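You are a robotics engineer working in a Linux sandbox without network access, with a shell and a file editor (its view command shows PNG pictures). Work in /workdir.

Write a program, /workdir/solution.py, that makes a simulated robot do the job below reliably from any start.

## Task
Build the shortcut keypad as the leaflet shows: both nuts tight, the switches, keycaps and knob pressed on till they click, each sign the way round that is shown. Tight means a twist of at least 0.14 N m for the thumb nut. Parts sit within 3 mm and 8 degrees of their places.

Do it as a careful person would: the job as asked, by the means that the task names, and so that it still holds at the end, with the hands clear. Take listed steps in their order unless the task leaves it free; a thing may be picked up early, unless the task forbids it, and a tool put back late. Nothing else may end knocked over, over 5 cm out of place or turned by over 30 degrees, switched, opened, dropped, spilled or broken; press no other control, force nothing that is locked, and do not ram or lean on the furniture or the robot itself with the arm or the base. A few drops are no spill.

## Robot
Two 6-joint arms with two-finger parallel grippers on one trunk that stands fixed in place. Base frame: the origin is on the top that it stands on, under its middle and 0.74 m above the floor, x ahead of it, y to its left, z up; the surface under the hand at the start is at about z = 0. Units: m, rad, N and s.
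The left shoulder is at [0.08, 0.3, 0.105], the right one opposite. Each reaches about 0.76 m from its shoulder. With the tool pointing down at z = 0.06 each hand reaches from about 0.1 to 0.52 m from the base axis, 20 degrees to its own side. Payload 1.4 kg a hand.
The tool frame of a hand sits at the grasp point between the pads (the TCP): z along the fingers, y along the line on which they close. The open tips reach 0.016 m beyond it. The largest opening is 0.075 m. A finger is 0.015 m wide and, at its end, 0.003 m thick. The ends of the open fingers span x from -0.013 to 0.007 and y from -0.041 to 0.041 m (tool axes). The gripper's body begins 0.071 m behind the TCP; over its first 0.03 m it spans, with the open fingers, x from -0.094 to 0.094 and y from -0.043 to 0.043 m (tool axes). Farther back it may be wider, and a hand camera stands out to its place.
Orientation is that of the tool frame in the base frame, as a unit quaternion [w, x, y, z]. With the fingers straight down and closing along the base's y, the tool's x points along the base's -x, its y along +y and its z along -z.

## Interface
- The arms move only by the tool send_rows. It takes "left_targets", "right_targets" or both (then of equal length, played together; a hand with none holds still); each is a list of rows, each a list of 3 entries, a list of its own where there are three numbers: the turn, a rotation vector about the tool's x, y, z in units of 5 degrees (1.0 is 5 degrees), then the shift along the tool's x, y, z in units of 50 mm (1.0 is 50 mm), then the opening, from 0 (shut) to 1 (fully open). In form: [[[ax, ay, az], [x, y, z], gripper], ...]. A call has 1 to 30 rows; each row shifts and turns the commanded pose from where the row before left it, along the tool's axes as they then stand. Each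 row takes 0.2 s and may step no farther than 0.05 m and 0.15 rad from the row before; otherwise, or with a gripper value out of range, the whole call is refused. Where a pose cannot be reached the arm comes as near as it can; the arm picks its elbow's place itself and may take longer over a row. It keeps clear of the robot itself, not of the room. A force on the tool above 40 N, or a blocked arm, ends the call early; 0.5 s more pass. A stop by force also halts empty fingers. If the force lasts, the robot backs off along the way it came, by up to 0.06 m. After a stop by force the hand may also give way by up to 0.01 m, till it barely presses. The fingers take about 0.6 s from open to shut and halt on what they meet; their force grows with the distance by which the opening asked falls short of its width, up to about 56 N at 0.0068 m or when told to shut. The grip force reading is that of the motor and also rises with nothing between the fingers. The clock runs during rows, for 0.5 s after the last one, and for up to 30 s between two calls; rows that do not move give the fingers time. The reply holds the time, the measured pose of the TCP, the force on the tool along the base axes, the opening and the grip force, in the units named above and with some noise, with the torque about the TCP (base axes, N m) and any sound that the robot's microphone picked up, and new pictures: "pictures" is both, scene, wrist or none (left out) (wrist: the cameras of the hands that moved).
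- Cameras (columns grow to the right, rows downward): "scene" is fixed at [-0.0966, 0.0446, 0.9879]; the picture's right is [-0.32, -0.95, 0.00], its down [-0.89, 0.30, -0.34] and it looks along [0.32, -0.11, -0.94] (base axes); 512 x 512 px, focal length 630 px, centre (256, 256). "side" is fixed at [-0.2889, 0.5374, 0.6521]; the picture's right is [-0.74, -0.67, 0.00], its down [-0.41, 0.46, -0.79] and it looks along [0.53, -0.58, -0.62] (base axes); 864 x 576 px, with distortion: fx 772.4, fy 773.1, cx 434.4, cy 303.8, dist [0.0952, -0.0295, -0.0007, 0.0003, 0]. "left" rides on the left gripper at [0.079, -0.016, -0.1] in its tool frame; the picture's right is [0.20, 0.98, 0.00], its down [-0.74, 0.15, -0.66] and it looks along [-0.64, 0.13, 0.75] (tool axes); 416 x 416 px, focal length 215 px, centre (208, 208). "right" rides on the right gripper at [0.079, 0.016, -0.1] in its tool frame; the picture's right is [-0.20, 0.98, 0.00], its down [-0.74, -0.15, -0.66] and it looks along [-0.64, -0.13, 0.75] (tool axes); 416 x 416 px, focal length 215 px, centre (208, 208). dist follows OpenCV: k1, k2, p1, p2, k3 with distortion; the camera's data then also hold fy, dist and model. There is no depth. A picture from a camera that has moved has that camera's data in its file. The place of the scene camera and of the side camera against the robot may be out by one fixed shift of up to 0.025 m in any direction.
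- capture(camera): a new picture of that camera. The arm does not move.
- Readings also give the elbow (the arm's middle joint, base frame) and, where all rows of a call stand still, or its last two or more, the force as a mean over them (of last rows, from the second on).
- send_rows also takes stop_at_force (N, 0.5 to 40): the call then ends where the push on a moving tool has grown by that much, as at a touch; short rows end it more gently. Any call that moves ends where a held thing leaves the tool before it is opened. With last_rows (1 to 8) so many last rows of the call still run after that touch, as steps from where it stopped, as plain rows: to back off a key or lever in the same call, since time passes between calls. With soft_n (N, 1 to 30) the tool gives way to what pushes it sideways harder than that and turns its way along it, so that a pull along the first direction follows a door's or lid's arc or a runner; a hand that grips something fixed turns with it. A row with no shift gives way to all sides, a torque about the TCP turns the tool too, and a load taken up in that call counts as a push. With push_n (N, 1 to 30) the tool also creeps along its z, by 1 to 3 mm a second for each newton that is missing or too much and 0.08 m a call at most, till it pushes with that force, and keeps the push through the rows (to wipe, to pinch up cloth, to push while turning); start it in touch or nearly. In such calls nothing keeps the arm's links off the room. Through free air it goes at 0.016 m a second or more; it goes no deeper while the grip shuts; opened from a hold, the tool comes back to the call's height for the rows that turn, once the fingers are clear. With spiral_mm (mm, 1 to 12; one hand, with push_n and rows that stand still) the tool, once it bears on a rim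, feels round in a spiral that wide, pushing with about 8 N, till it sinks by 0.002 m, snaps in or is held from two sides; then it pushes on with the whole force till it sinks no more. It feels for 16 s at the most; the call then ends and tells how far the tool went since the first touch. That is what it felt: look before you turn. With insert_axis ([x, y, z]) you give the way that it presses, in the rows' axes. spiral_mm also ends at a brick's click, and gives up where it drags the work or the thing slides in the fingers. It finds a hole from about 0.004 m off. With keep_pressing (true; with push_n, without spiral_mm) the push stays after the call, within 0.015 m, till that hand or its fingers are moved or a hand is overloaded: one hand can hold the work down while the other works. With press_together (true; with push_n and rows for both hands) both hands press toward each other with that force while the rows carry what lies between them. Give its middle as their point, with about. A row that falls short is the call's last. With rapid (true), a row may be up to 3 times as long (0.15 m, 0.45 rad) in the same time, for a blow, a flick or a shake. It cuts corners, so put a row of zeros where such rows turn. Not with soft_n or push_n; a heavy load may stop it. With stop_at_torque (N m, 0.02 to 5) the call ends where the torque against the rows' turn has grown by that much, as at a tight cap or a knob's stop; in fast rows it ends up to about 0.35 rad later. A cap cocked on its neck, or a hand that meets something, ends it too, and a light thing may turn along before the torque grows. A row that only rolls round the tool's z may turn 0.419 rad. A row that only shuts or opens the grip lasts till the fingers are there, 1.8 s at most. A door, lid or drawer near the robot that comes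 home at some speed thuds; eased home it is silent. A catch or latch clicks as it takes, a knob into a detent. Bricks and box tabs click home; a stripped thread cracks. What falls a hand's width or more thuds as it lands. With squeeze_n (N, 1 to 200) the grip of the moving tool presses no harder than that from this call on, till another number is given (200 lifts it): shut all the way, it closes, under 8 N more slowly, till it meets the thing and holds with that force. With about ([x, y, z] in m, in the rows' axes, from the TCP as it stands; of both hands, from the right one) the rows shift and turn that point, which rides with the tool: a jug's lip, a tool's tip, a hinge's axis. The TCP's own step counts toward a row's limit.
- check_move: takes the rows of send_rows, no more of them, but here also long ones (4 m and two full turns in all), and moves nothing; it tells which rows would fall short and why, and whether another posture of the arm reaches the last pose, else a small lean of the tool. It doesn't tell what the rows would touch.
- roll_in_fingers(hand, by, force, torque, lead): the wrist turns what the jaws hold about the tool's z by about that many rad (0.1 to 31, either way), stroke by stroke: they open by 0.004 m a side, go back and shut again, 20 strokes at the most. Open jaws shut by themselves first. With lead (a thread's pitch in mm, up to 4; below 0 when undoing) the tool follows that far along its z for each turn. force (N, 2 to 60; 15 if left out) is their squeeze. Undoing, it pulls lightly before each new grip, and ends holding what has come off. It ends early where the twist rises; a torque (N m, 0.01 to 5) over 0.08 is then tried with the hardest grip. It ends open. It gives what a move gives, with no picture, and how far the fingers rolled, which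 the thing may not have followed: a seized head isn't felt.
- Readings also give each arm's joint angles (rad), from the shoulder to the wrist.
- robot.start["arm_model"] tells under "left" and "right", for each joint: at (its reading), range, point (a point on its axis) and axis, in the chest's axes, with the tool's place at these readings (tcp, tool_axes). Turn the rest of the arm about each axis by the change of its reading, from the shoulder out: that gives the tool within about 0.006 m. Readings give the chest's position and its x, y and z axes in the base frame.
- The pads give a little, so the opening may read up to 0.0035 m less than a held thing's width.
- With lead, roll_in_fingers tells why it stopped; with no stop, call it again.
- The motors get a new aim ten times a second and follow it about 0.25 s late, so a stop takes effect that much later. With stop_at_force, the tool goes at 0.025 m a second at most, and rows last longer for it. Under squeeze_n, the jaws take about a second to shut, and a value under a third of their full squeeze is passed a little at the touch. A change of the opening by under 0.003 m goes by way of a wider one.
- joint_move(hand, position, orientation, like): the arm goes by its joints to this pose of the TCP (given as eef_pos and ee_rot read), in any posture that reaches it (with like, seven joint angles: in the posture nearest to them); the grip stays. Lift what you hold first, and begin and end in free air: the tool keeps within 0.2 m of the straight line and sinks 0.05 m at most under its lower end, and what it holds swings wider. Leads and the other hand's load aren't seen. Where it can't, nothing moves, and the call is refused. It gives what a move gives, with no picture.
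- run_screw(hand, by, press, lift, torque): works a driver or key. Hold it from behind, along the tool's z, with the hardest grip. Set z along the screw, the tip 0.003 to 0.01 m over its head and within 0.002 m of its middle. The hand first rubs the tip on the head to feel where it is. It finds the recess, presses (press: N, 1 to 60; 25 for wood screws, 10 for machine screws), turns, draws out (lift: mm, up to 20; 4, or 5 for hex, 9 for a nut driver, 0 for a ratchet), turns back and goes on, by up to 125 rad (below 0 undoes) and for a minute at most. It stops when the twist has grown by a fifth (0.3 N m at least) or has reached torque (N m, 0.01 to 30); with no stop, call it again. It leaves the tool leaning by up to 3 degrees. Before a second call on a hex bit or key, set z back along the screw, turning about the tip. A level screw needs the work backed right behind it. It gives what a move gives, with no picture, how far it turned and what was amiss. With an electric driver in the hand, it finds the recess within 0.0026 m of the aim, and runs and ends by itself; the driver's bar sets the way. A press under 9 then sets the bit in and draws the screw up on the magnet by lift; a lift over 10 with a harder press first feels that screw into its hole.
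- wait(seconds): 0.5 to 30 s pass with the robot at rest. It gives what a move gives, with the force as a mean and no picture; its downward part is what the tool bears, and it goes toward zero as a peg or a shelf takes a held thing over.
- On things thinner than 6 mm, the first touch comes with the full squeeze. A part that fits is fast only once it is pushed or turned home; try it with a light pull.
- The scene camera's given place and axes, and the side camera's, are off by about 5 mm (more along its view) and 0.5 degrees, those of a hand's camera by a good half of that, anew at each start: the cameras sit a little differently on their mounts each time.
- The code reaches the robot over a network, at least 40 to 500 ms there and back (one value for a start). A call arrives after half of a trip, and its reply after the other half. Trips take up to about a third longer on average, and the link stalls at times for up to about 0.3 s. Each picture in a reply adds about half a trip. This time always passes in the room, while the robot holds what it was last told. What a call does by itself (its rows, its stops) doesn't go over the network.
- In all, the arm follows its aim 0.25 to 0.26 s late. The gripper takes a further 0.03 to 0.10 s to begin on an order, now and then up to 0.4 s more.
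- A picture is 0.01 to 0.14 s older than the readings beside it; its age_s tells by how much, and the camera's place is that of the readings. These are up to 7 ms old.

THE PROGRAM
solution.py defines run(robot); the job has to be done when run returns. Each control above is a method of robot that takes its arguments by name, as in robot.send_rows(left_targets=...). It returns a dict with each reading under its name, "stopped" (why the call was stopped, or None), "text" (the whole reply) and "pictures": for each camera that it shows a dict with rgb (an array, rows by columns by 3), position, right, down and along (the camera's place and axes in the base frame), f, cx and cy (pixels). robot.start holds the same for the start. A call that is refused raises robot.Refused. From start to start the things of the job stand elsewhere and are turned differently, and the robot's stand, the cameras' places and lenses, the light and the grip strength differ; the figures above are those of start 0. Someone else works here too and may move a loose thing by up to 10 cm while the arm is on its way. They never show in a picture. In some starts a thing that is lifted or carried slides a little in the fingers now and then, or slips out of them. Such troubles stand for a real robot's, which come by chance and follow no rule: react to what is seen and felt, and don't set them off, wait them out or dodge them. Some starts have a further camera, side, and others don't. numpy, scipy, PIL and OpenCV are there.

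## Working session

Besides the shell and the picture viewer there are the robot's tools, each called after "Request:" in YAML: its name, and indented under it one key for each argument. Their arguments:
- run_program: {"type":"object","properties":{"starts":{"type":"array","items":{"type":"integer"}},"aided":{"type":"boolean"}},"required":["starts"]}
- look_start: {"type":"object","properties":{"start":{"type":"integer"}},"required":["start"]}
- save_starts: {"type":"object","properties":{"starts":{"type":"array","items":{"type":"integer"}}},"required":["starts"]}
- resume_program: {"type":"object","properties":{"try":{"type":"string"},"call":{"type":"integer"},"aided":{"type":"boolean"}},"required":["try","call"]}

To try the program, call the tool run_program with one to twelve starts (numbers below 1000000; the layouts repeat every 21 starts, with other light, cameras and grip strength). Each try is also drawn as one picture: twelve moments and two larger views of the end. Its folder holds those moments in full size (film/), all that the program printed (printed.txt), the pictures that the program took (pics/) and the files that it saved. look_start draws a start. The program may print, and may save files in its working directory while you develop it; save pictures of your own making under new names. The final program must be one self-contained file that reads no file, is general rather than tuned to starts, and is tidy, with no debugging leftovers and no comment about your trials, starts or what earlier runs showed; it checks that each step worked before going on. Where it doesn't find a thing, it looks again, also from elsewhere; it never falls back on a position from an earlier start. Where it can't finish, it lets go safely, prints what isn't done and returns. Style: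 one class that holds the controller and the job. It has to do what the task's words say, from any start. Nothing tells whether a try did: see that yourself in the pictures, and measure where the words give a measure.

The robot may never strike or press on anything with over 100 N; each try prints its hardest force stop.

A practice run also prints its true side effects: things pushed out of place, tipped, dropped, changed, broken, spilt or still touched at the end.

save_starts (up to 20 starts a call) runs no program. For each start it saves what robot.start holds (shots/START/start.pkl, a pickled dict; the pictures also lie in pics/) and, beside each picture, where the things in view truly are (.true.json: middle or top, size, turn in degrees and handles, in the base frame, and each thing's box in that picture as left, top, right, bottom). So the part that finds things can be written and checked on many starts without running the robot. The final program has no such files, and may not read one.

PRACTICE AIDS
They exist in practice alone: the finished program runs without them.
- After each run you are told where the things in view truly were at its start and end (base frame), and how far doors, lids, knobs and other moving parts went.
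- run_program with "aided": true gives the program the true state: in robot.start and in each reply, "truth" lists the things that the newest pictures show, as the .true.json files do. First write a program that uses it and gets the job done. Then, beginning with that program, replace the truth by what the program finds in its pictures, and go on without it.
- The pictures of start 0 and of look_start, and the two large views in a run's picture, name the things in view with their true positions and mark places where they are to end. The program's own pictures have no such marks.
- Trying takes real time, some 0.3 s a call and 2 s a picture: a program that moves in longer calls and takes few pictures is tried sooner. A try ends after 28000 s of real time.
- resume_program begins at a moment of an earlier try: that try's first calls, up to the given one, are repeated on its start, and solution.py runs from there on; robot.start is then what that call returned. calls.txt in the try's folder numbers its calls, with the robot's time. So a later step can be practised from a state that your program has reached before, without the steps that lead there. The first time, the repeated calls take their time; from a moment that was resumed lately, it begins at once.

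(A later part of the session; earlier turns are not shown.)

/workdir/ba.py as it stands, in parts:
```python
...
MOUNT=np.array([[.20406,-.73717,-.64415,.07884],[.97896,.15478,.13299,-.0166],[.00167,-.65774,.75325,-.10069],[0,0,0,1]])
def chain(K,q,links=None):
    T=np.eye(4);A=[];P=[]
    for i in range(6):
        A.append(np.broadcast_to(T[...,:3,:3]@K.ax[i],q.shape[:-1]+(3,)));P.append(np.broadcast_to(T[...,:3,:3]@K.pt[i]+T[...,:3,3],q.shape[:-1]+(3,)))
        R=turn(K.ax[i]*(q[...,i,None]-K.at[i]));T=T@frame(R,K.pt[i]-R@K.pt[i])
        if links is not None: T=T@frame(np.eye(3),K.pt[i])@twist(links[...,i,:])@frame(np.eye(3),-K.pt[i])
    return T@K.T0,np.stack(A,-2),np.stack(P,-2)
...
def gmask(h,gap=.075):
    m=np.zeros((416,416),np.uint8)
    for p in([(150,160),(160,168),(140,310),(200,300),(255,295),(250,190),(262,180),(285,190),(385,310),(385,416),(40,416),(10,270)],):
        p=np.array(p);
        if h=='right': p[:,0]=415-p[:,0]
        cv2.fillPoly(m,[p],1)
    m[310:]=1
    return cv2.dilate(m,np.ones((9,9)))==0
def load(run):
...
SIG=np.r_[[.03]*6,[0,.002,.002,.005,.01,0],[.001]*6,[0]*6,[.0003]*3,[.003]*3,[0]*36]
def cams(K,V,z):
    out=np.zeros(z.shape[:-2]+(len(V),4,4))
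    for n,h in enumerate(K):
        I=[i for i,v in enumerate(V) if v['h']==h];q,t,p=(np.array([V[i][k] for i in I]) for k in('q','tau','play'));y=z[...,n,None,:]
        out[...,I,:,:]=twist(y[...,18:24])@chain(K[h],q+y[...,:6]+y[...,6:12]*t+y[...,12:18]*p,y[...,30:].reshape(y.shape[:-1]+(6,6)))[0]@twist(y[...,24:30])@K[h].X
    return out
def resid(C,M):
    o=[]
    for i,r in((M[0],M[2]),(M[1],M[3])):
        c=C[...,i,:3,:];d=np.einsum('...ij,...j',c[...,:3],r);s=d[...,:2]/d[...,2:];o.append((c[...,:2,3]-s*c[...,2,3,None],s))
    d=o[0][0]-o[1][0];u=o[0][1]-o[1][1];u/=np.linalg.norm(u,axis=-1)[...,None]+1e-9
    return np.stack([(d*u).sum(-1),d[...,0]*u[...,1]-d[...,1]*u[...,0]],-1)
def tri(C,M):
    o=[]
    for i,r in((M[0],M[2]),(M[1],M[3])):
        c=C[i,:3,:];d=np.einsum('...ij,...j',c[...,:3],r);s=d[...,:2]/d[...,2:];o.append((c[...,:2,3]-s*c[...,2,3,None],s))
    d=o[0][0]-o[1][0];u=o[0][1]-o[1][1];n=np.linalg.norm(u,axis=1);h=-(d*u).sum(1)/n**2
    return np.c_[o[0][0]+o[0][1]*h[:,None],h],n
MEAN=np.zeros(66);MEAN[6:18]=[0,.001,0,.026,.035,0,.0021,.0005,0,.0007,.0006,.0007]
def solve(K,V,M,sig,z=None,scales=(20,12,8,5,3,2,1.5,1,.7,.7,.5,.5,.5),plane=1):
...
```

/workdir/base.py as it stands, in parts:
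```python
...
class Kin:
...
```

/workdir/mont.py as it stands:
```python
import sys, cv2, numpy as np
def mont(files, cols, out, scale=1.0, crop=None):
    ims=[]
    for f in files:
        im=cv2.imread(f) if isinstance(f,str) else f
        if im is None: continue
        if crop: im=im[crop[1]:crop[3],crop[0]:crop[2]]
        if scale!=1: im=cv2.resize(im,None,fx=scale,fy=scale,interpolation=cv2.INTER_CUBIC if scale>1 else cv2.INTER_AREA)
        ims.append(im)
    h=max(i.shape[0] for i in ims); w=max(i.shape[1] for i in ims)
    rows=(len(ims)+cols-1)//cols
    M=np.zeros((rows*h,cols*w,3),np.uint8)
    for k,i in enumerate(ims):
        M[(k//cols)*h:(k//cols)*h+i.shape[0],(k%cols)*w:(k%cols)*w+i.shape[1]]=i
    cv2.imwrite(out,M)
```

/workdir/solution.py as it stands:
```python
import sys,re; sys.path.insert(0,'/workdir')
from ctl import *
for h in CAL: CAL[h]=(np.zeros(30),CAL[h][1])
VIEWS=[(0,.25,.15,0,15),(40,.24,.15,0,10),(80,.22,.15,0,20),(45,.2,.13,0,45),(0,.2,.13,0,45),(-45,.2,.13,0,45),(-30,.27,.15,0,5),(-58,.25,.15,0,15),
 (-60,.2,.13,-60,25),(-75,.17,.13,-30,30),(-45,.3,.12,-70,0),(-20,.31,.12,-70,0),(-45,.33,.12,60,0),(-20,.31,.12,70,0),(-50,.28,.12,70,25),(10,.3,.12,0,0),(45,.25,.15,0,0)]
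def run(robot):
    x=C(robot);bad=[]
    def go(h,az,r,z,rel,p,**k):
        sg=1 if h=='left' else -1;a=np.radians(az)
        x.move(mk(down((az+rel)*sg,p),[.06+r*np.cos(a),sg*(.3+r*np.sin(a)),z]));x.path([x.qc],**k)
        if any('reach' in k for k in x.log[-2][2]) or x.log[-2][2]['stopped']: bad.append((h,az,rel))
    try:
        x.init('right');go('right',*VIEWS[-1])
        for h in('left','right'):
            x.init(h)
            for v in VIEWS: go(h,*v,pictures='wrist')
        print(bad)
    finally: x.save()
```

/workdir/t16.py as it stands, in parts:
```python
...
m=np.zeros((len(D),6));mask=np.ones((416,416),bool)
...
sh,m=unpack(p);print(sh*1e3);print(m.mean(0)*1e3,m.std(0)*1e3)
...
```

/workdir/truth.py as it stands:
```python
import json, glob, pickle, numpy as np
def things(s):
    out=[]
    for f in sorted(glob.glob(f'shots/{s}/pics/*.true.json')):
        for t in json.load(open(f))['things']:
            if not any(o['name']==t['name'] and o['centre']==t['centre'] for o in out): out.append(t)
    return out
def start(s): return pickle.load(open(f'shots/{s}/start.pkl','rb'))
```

View /workdir/view/a.png

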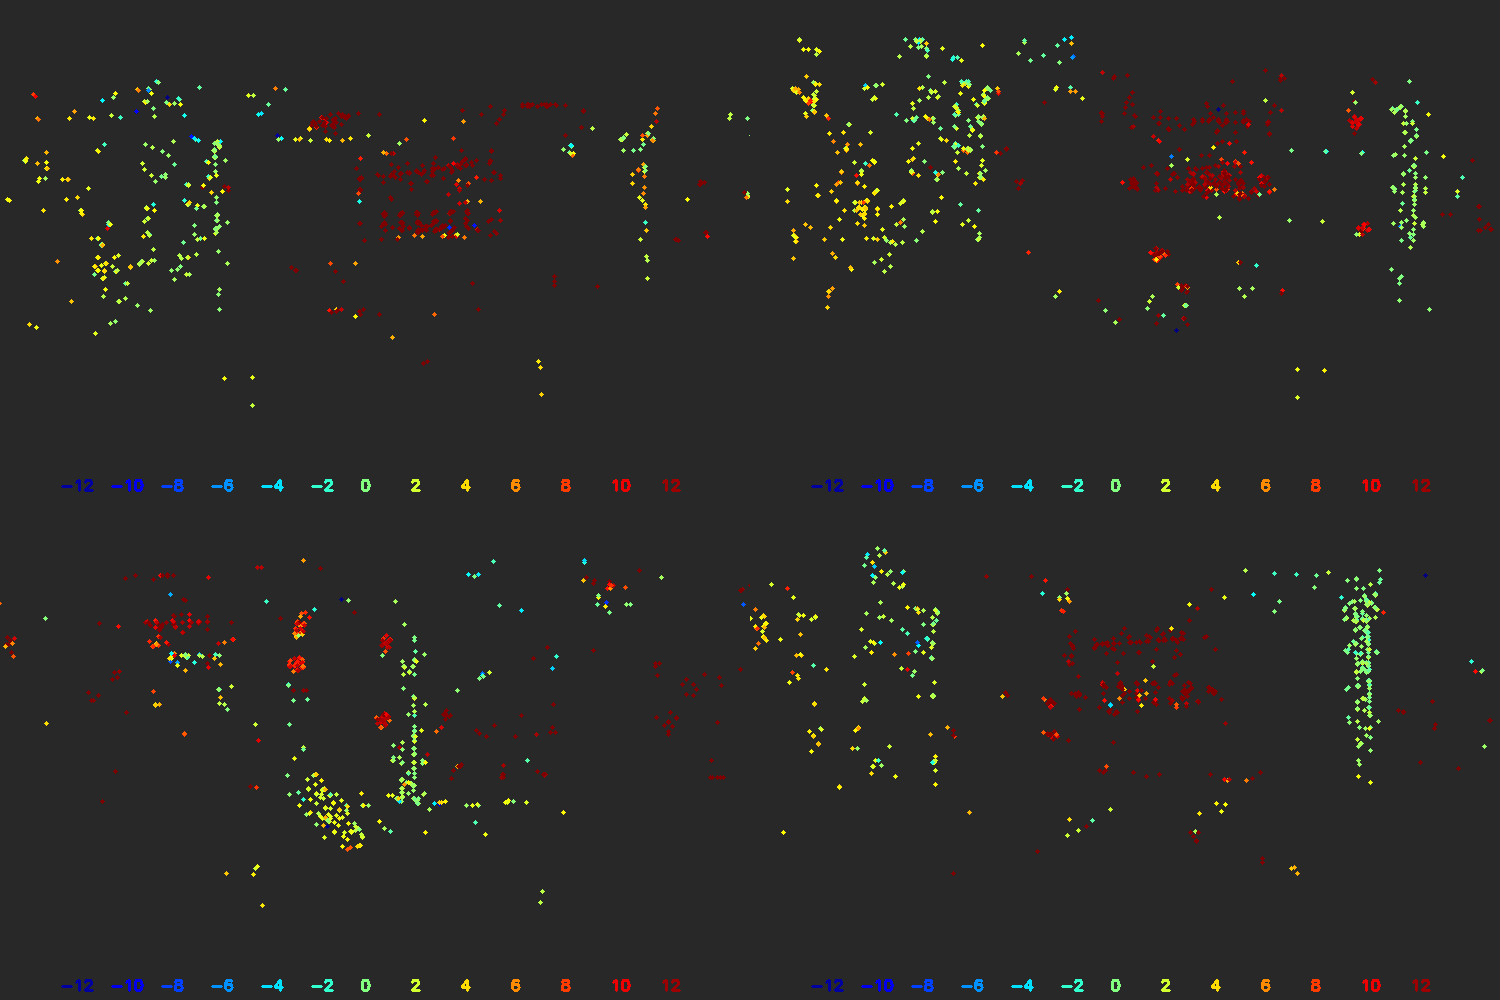

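```bash
cd /workdir; cat > t18.py <<'EOF'
from ba import *
import ba,sys
def solve2(K,V,M,sig,z,isig,scales):
    S=np.tile(sig,2);on=np.flatnonzero(S>0);E=(np.eye(len(S))[on]*S[on,None]).reshape(-1,2,len(sig));k=np.zeros((2,4));z=z.copy();arm=np.array([v['h']=='right' for v in V]).astype(int)
    def warp(k):
        o=list(M)
        for i in(0,1):
            r=M[2+i];u=r[:,:2]/r[:,2:];c=k[arm[M[i]]]*isig;u=u*(1+c[:,:1]+c[:,1:2]*(u**2).sum(1)[:,None])+c[:,2:];o[2+i]=np.c_[u,np.ones(len(u))]
        return o
    for s in scales:
        M2=warp(k);C=cams(K,V,np.concatenate([z[None],z+E*1e-4]));R=resid(C,M2)*1e3;r=R[0]
        R=np.concatenate([R,[resid(C[0],warp(k+e.reshape(2,4)*1e-4))*1e3 for e in np.eye(8)]]);J=((R[1:]-r)/1e-4).reshape(len(on)+8,-1).T
        P,n=tri(C[0],M2);w=1/(1+(r[:,1]/s)**2)**2*(abs(P[:,2]-.01)<.025+s*.005)
        _,ci=np.unique((P[:,:2]//.02).clip(-99,99)@[1000,1],return_inverse=True);dens=np.bincount(ci,w)[ci]
        w=w/(1+dens/15);wp=w/(1+(r[:,0]/(s*np.where(r[:,0]>0,4,1)))**2)**2;w=np.c_[wp,w].ravel()/max(s*.5,.5)**2
        d=np.linalg.solve(J.T@(J*w[:,None])+np.eye(len(on)+8),J.T@(w*r.ravel())+np.r_[(z-MEAN).ravel()[on]/S[on],k.ravel()]);z=z-np.tensordot(d[:-8],E,1);k-=d[-8:].reshape(2,4)
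    w=1/(1+(r/.5)**2);return z,k*isig,(int(w[:,1].sum()),int(w.prod(1).sum()))
for s in sys.argv[1:]:
    K,V,M,z=pickle.load(open('runs/035_start%s/ba.pkl'%s,'rb'));z,r,sd=solve(K,V,M,SIG);sc=[2,1.5,1,1,.7,.7,.5,.5,.5,.5]
    for name,b,l,i in(('none',0,0,0),('lens',0,0,1),('base',1,0,0),('links',0,1,0),('base+lens',1,0,1),('all',1,1,1)):
        S=SIG.copy();S[18:24]=np.r_[[.005]*3,[.02]*3]*b;S[30:]=np.tile([.002]*3+[.005]*3,6)*l
        z2,k,score=solve2(K,V,M,S,z,np.array([.02,.02,.01,.01])*i,sc);print(s,name,score,'lens',(k*1e3).round().ravel(),'base',(z2[:,18:23]*1e3).round().ravel())
EOF
export OMP_NUM_THREADS=1 OPENBLAS_NUM_THREADS=1; python3 t18.py 43 45 > o1.txt & python3 t18.py 46 50 > o2.txt; wait; cat o1.txt o2.txt
```

```text
43 none (2685, 884) lens [0. 0. 0. 0. 0. 0. 0. 0.] base [0. 0. 0. 0. 0. 0. 0. 0. 0. 0.]
43 lens (2686, 877) lens [ 1. -1. -2.  1.  2. -2.  0.  5.] base [0. 0. 0. 0. 0. 0. 0. 0. 0. 0.]
43 base (2741, 945) lens [0. 0. 0. 0. 0. 0. 0. 0.] base [ -1.  -2.  -4.  -3. -17.   1.   2.   3.   2.  -7.]
43 links (2816, 1019) lens [0. 0. 0. 0. 0. 0. 0. 0.] base [0. 0. 0. 0. 0. 0. 0. 0. 0. 0.]
43 base+lens (2738, 939) lens [-2. -1. -2. -1.  1. -1.  1.  5.] base [ -2.  -3.  -3.  -4. -17.   2.   3.   2.   4.  -8.]
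43 all (2852, 1044) lens [-4. -2.  0. -2.  1. -0.  1.  3.] base [ -1.  -5.  -1.  -4. -16.   1.   5.  -0.  -2.  -7.]
45 none (2775, 895) lens [0. 0. 0. 0. 0. 0. 0. 0.] base [0. 0. 0. 0. 0. 0. 0. 0. 0. 0.]
45 lens (2756, 900) lens [-0.  1. -0. -1. -4.  2. -0.  0.] base [0. 0. 0. 0. 0. 0. 0. 0. 0. 0.]
45 base (2775, 955) lens [0. 0. 0. 0. 0. 0. 0. 0.] base [  1.  -1.  -1.  -5. -21.  -1.   1.   2.   4. -18.]
45 links (2843, 1018) lens [0. 0. 0. 0. 0. 0. 0. 0.] base [0. 0. 0. 0. 0. 0. 0. 0. 0. 0.]
45 base+lens (2778, 974) lens [-2. -2. -2. -1. -2. -1.  2.  2.] base [  0.  -2.  -1.  -5. -21.  -0.   2.   0.   5. -19.]
45 all (2887, 1057) lens [ 4.  0.  1.  3. -6.  0.  0. -4.] base [  0.  -3.   0.  -1. -17.  -0.   3.  -0.   3. -18.]
46 none (2581, 770) lens [0. 0. 0. 0. 0. 0. 0. 0.] base [0. 0. 0. 0. 0. 0. 0. 0. 0. 0.]
46 lens (2589, 782) lens [ 3. -2.  1.  7.  3.  1. -0. -1.] base [0. 0. 0. 0. 0. 0. 0. 0. 0. 0.]
46 base (2631, 871) lens [0. 0. 0. 0. 0. 0. 0. 0.] base [  0.  -1.  -0.  -1. -27.  -0.   1.   2.   7. -18.]
46 links (2710, 882) lens [0. 0. 0. 0. 0. 0. 0. 0.] base [0. 0. 0. 0. 0. 0. 0. 0. 0. 0.]
46 base+lens (2635, 880) lens [-0. -2. -0.  5.  2. -0.  2.  1.] base [  0.  -1.  -1.  -2. -27.  -0.   1.   1.   6. -18.]
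46 all (2746, 996) lens [-2. -0.  2.  1.  1.  1. -0. -2.] base [  0.  -3.   1.  -0. -21.  -0.   3.  -1.  -3. -16.]
50 none (2518, 710) lens [0. 0. 0. 0. 0. 0. 0. 0.] base [0. 0. 0. 0. 0. 0. 0. 0. 0. 0.]
50 lens (2527, 711) lens [-2. -1. -1.  1. -6.  1.  1. -1.] base [0. 0. 0. 0. 0. 0. 0. 0. 0. 0.]
50 base (2598, 788) lens [0. 0. 0. 0. 0. 0. 0. 0.] base [ -1.  -0.  -1.  -3. -19.   1.   0.   4.   4. -11.]
50 links (2692, 773) lens [0. 0. 0. 0. 0. 0. 0. 0.] base [0. 0. 0. 0. 0. 0. 0. 0. 0. 0.]
50 base+lens (2605, 794) lens [-1. -3. -2.  2. -5.  0.  2. -1.] base [ -1.  -1.  -1.  -4. -20.   1.   1.   3.   5. -13.]
50 all (2755, 853) lens [ 1. -2. -3.  4. -3.  0.  1.  2.] base [ -1.  -2.  -1.  -2. -20.   1.   2.   2.   2. -13.]
```

```bash
cd /workdir
cat > t19.py <<'EOF'
from ba import *
from truth import start
K=base.Kin(start(0),'left');rng=np.random.default_rng(1)
N=60000;q=np.c_[rng.uniform(-1.7,1.5,N),rng.uniform(-.4,.9,N),rng.uniform(.7,2.2,N),rng.uniform(.7,1.45,N),1.57+rng.uniform(-.5,.5,N),rng.uniform(-1.9,1.9,N)].round(1);q=q[q[:,3]<1.45]
T,A,P=chain(K,q);H=np.array([[0,.04,.016],[0,-.04,.016]]+[[x,y,-.071] for x in(-.094,.094) for y in(-.043,.043)]+[[.11,-.016,-.1]]);W=np.einsum('nij,kj->nki',T[:,:3,:3],H)+T[:,None,:3,3]
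ok=(W[...,2].min(1)>.145)&(W[...,0].max(1)<.41)&(np.linalg.norm(W[...,:2],axis=2).min(1)>.14)&(np.linalg.norm(W[...,:2]-[.06,.3],axis=2).min(1)>.15)&(T[:,2,3]<.25)&(W[...,1].min(1)>-.02)&(W[...,0].min(1)>.03)&(T[:,2,2]<-.8)
q,T=q[ok][:3000],T[ok][:3000];C=T@MOUNT;print(ok.sum())
G=np.array([(x,y,.01) for x in np.arange(-.02,.51,.02) for y in np.arange(-.06,.61,.02)]);G=G[(np.linalg.norm(G[:,:2]-[.06,.3],axis=1)>.07)&(np.linalg.norm(G[:,:2],axis=1)>.06)&(np.linalg.norm(G[:,:2]-[.06,.3],axis=1)<.52)]
Q=np.einsum('nki,nij->nkj',G-C[:,None,:3,3],C[:,:3,:3]);uv=(Q[...,:2]/np.maximum(Q[...,2:],1e-3)*215+208);m=cv2.erode(gmask('left').astype(np.uint8),np.ones((21,21)),borderValue=0);ui=uv.clip(0,415).astype(int)
d=np.linalg.norm(Q,axis=2);cs=(C[:,2,3,None]-.01)/d;w=m[ui[...,1],ui[...,0]]*np.clip((.28/d)**2*cs**2*1.3,0,1)*(d<.42)
for c,r,hh in(((0,0),.045,1),((.06,.3),.055,.2)):
    a=C[:,None,:2,3]-G[:,:2];b=np.array(c)-G[:,:2];t=np.clip((a*b).sum(2)/(a*a).sum(2),0,1);w*=~((np.linalg.norm(t[...,None]*a-b,axis=2)<r)&(t*C[:,2,3,None]<hh))
f=lambda s:(1-np.exp(-s*1.2)).sum(-1)
sel=[]
for i in range(11): sel.append(f(w[sel].sum(0)+w).argmax())
for it in range(3):
    for i in range(11): sel[i]=f(w[sel].sum(0)-w[sel[i]]+w).argmax()
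sel.sort(key=lambda i:(q[i,5]>0,q[i,0]*(1 if q[i,5]>0 else -1)))
print(q[sel].tolist());print(np.c_[T[sel,:3,3],C[sel,:3,2]])
s=w[sel].sum(0);im={(round(g[0],2),round(g[1],2)):v for g,v in zip(G,s)}
for x in np.arange(.5,-.03,-.04): print(''.join('%3d'%(im[round(x,2),round(y,2)]*10) if (round(x,2),round(y,2)) in im else '   ' for y in np.arange(.6,-.07,-.02)))
EOF
python3 t19.py
```

```text
1444
[[1.1, -0.3, 1.9, 1.4, 1.7, -1.3], [0.9, 0.0, 1.8, 1.3, 2.0, -1.8], [-0.1, -0.3, 1.9, 1.4, 1.9, -1.5], [-0.9, -0.4, 1.9, 1.4, 1.8, -1.7], [-1.6, -0.3, 2.0, 1.3, 1.2, 1.5], [-1.3, -0.3, 1.8, 1.4, 1.3, 1.1], [-0.9, -0.0, 1.8, 1.3, 1.1, 1.7], [-0.7, -0.3, 1.9, 1.0, 1.3, 1.8], [0.3, -0.3, 2.0, 1.3, 1.3, 1.8], [0.5, -0.3, 2.0, 1.3, 1.1, 1.9], [0.6, -0.2, 1.9, 1.3, 1.3, 1.4]]
[[ 0.21  0.14  0.18 -0.24 -0.59 -0.77]
 [ 0.33  0.14  0.17 -0.21 -0.19 -0.96]
 [ 0.27  0.42  0.19  0.34 -0.32 -0.88]
 [ 0.13  0.52  0.21  0.53 -0.09 -0.85]
 [ 0.15  0.52  0.17 -0.34  0.04 -0.94]
 [ 0.2   0.49  0.21 -0.29  0.48 -0.83]
 [ 0.33  0.45  0.17 -0.28 -0.01 -0.96]
 [ 0.35  0.44  0.22 -0.07  0.43 -0.9 ]
 [ 0.26  0.15  0.17 -0.03  0.4  -0.92]
 [ 0.21  0.09  0.19 -0.1   0.24 -0.97]
 [ 0.21  0.09  0.17  0.33  0.3  -0.9 ]]
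       10 14 15 16 16 17 17 14  6  6  6  6  6  5  2  3  3  3  3 11 11 11  7  7  6  6  5               
  9 10 16 17 18 19 20 21 21 17 16 16 15 15 14 13  6  6 18 13 14 14 19 19 15 14 17 16 15 12 11 10      
 15 12 18 20 21 22 22 23 18 18 18 18 17 16 15 14 25 24 20 14 19 19 17 22 22 28 27 26 24 20 19 17 16  7
 17 23 26 27 13 13 24 25 25 18 19 19 25 30 29 28 27 29 21 21 17 13 21 26 26 33 32 21 20 16 15 14 13 17
 15 17 18 20 21 26 19 21 18 18 18 31 32 31 30 29 28 24 23 22 22 18 28 29 28 28 25 25 24 29 19 17 16 14
 18 27 29 31 37 38 42 42 41 40 20 23 32 35 35 34 38 32 32 18 19 29 40 37 38 29 28 17 26 33 22 20 19 14
 19 21 30 38 49 44 44 45 44 43 18 17 32 23 18 26 20 26 28 30 38 30 28 39 39 39 38 36 44 36 20 18 17 16
 22 27 28 46 43 44 44 44 38 29 18 18 16 31 30 17 18 24 28 29 30 18 29 29 48 48 46 45 43 36 20 19 18 17
 23 24 25 31 42 43 35 36 29 29 28 27 25 20 15 10 19 18 19 19 17 18 18 29 39 45 44 43 36 35 33 23 22  7
 14 25 25 19 19 19  9 18 18 18 18 25 23 21 16 15 18 12 12 10 18 19 28 19 19 19 28 35 33 32 30 22 11 10
 14 15 19 20 20 20 18 17 24 24 23 21 20                18 15 16 23 24 17 17 17 25 25 24 28 17 10  9  8
 13 17 18 18 18 18 10  9  9 14 13 13                      17 18 18 19 14 14 15 21 21 21  6     8  8  5
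  3 15 16 16 16 16 16  9  8 13 12 11  4                 3  8  8  8  8  4 16 12 12 13                 4
  0  4  5  5 14 14 13 13  7  0  3  3  3  0  0  0  0  0  2  2  6  7  7  3  3  3  4  4                 0
```

```bash
cd /workdir; python3 - <<'EOF'
import pickle,numpy as np
for run,a in(('035_start42',1),('035_start50',1),('035_start52',1),('034_start0',151),('022_start5',1)):
    L=pickle.load(open('runs/%s/log.pkl'%run,'rb'));c=None;A=[]
    for l in L[a:]:
        r=l[2]
        if 'clock' in r:
            if c is not None: A.append((r['clock']-c,len(r['pictures']),1,l[4]))
            c=r['clock']
    A=np.array(A);print(run,A.sum(0),np.linalg.lstsq(A[:,:3],A[:,3])[0])
EOF
ls -l --time-style=full-iso runs/035_*/log.pkl | awk '{print $7,$9}'; ls -l --time-style=full-iso runs/035_*/solution.py | awk '{print $7,$9}'
```

```text
035_start42 [106.7        34.         69.        166.5202415] [0.83445926 1.19167439 0.53574652]
035_start50 [107.6         34.          69.         164.47066545] [0.87086192 1.00575216 0.53000506]
035_start52 [107.3         34.          69.         165.60441136] [0.95771753 1.38536704 0.22809914]
034_start0 [243.8          0.          91.         296.77352953] [0.09619478 0.         3.00353013]
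022_start5 [222.4          0.         179.         178.68920779] [0.66696875 0.         0.169583  ]
22:04:27.509838238 runs/035_start42/log.pkl
22:03:13.265834685 runs/035_start43/log.pkl
22:03:11.137834583 runs/035_start44/log.pkl
22:03:02.961834192 runs/035_start45/log.pkl
22:03:56.417836750 runs/035_start46/log.pkl
22:03:45.633836234 runs/035_start47/log.pkl
22:03:10.145834536 runs/035_start48/log.pkl
22:03:46.479806218 runs/035_start49/log.pkl
22:04:26.365838183 runs/035_start50/log.pkl
22:03:50.241836454 runs/035_start51/log.pkl
22:04:27.197838223 runs/035_start52/log.pkl
22:01:34.080184898 runs/035_start42/solution.py
21:59:56.664113830 runs/035_start43/solution.py
21:59:56.874785466 runs/035_start44/solution.py
21:59:57.590156324 runs/035_start45/solution.py
22:00:40.895960829 runs/035_start46/solution.py
22:00:41.840288946 runs/035_start47/solution.py
21:59:56.510885483 runs/035_start48/solution.py
22:00:42.035171778 runs/035_start49/solution.py
22:01:33.751599667 runs/035_start50/solution.py
22:00:40.760149953 runs/035_start51/solution.py
22:01:33.392171687 runs/035_start52/solution.py
```

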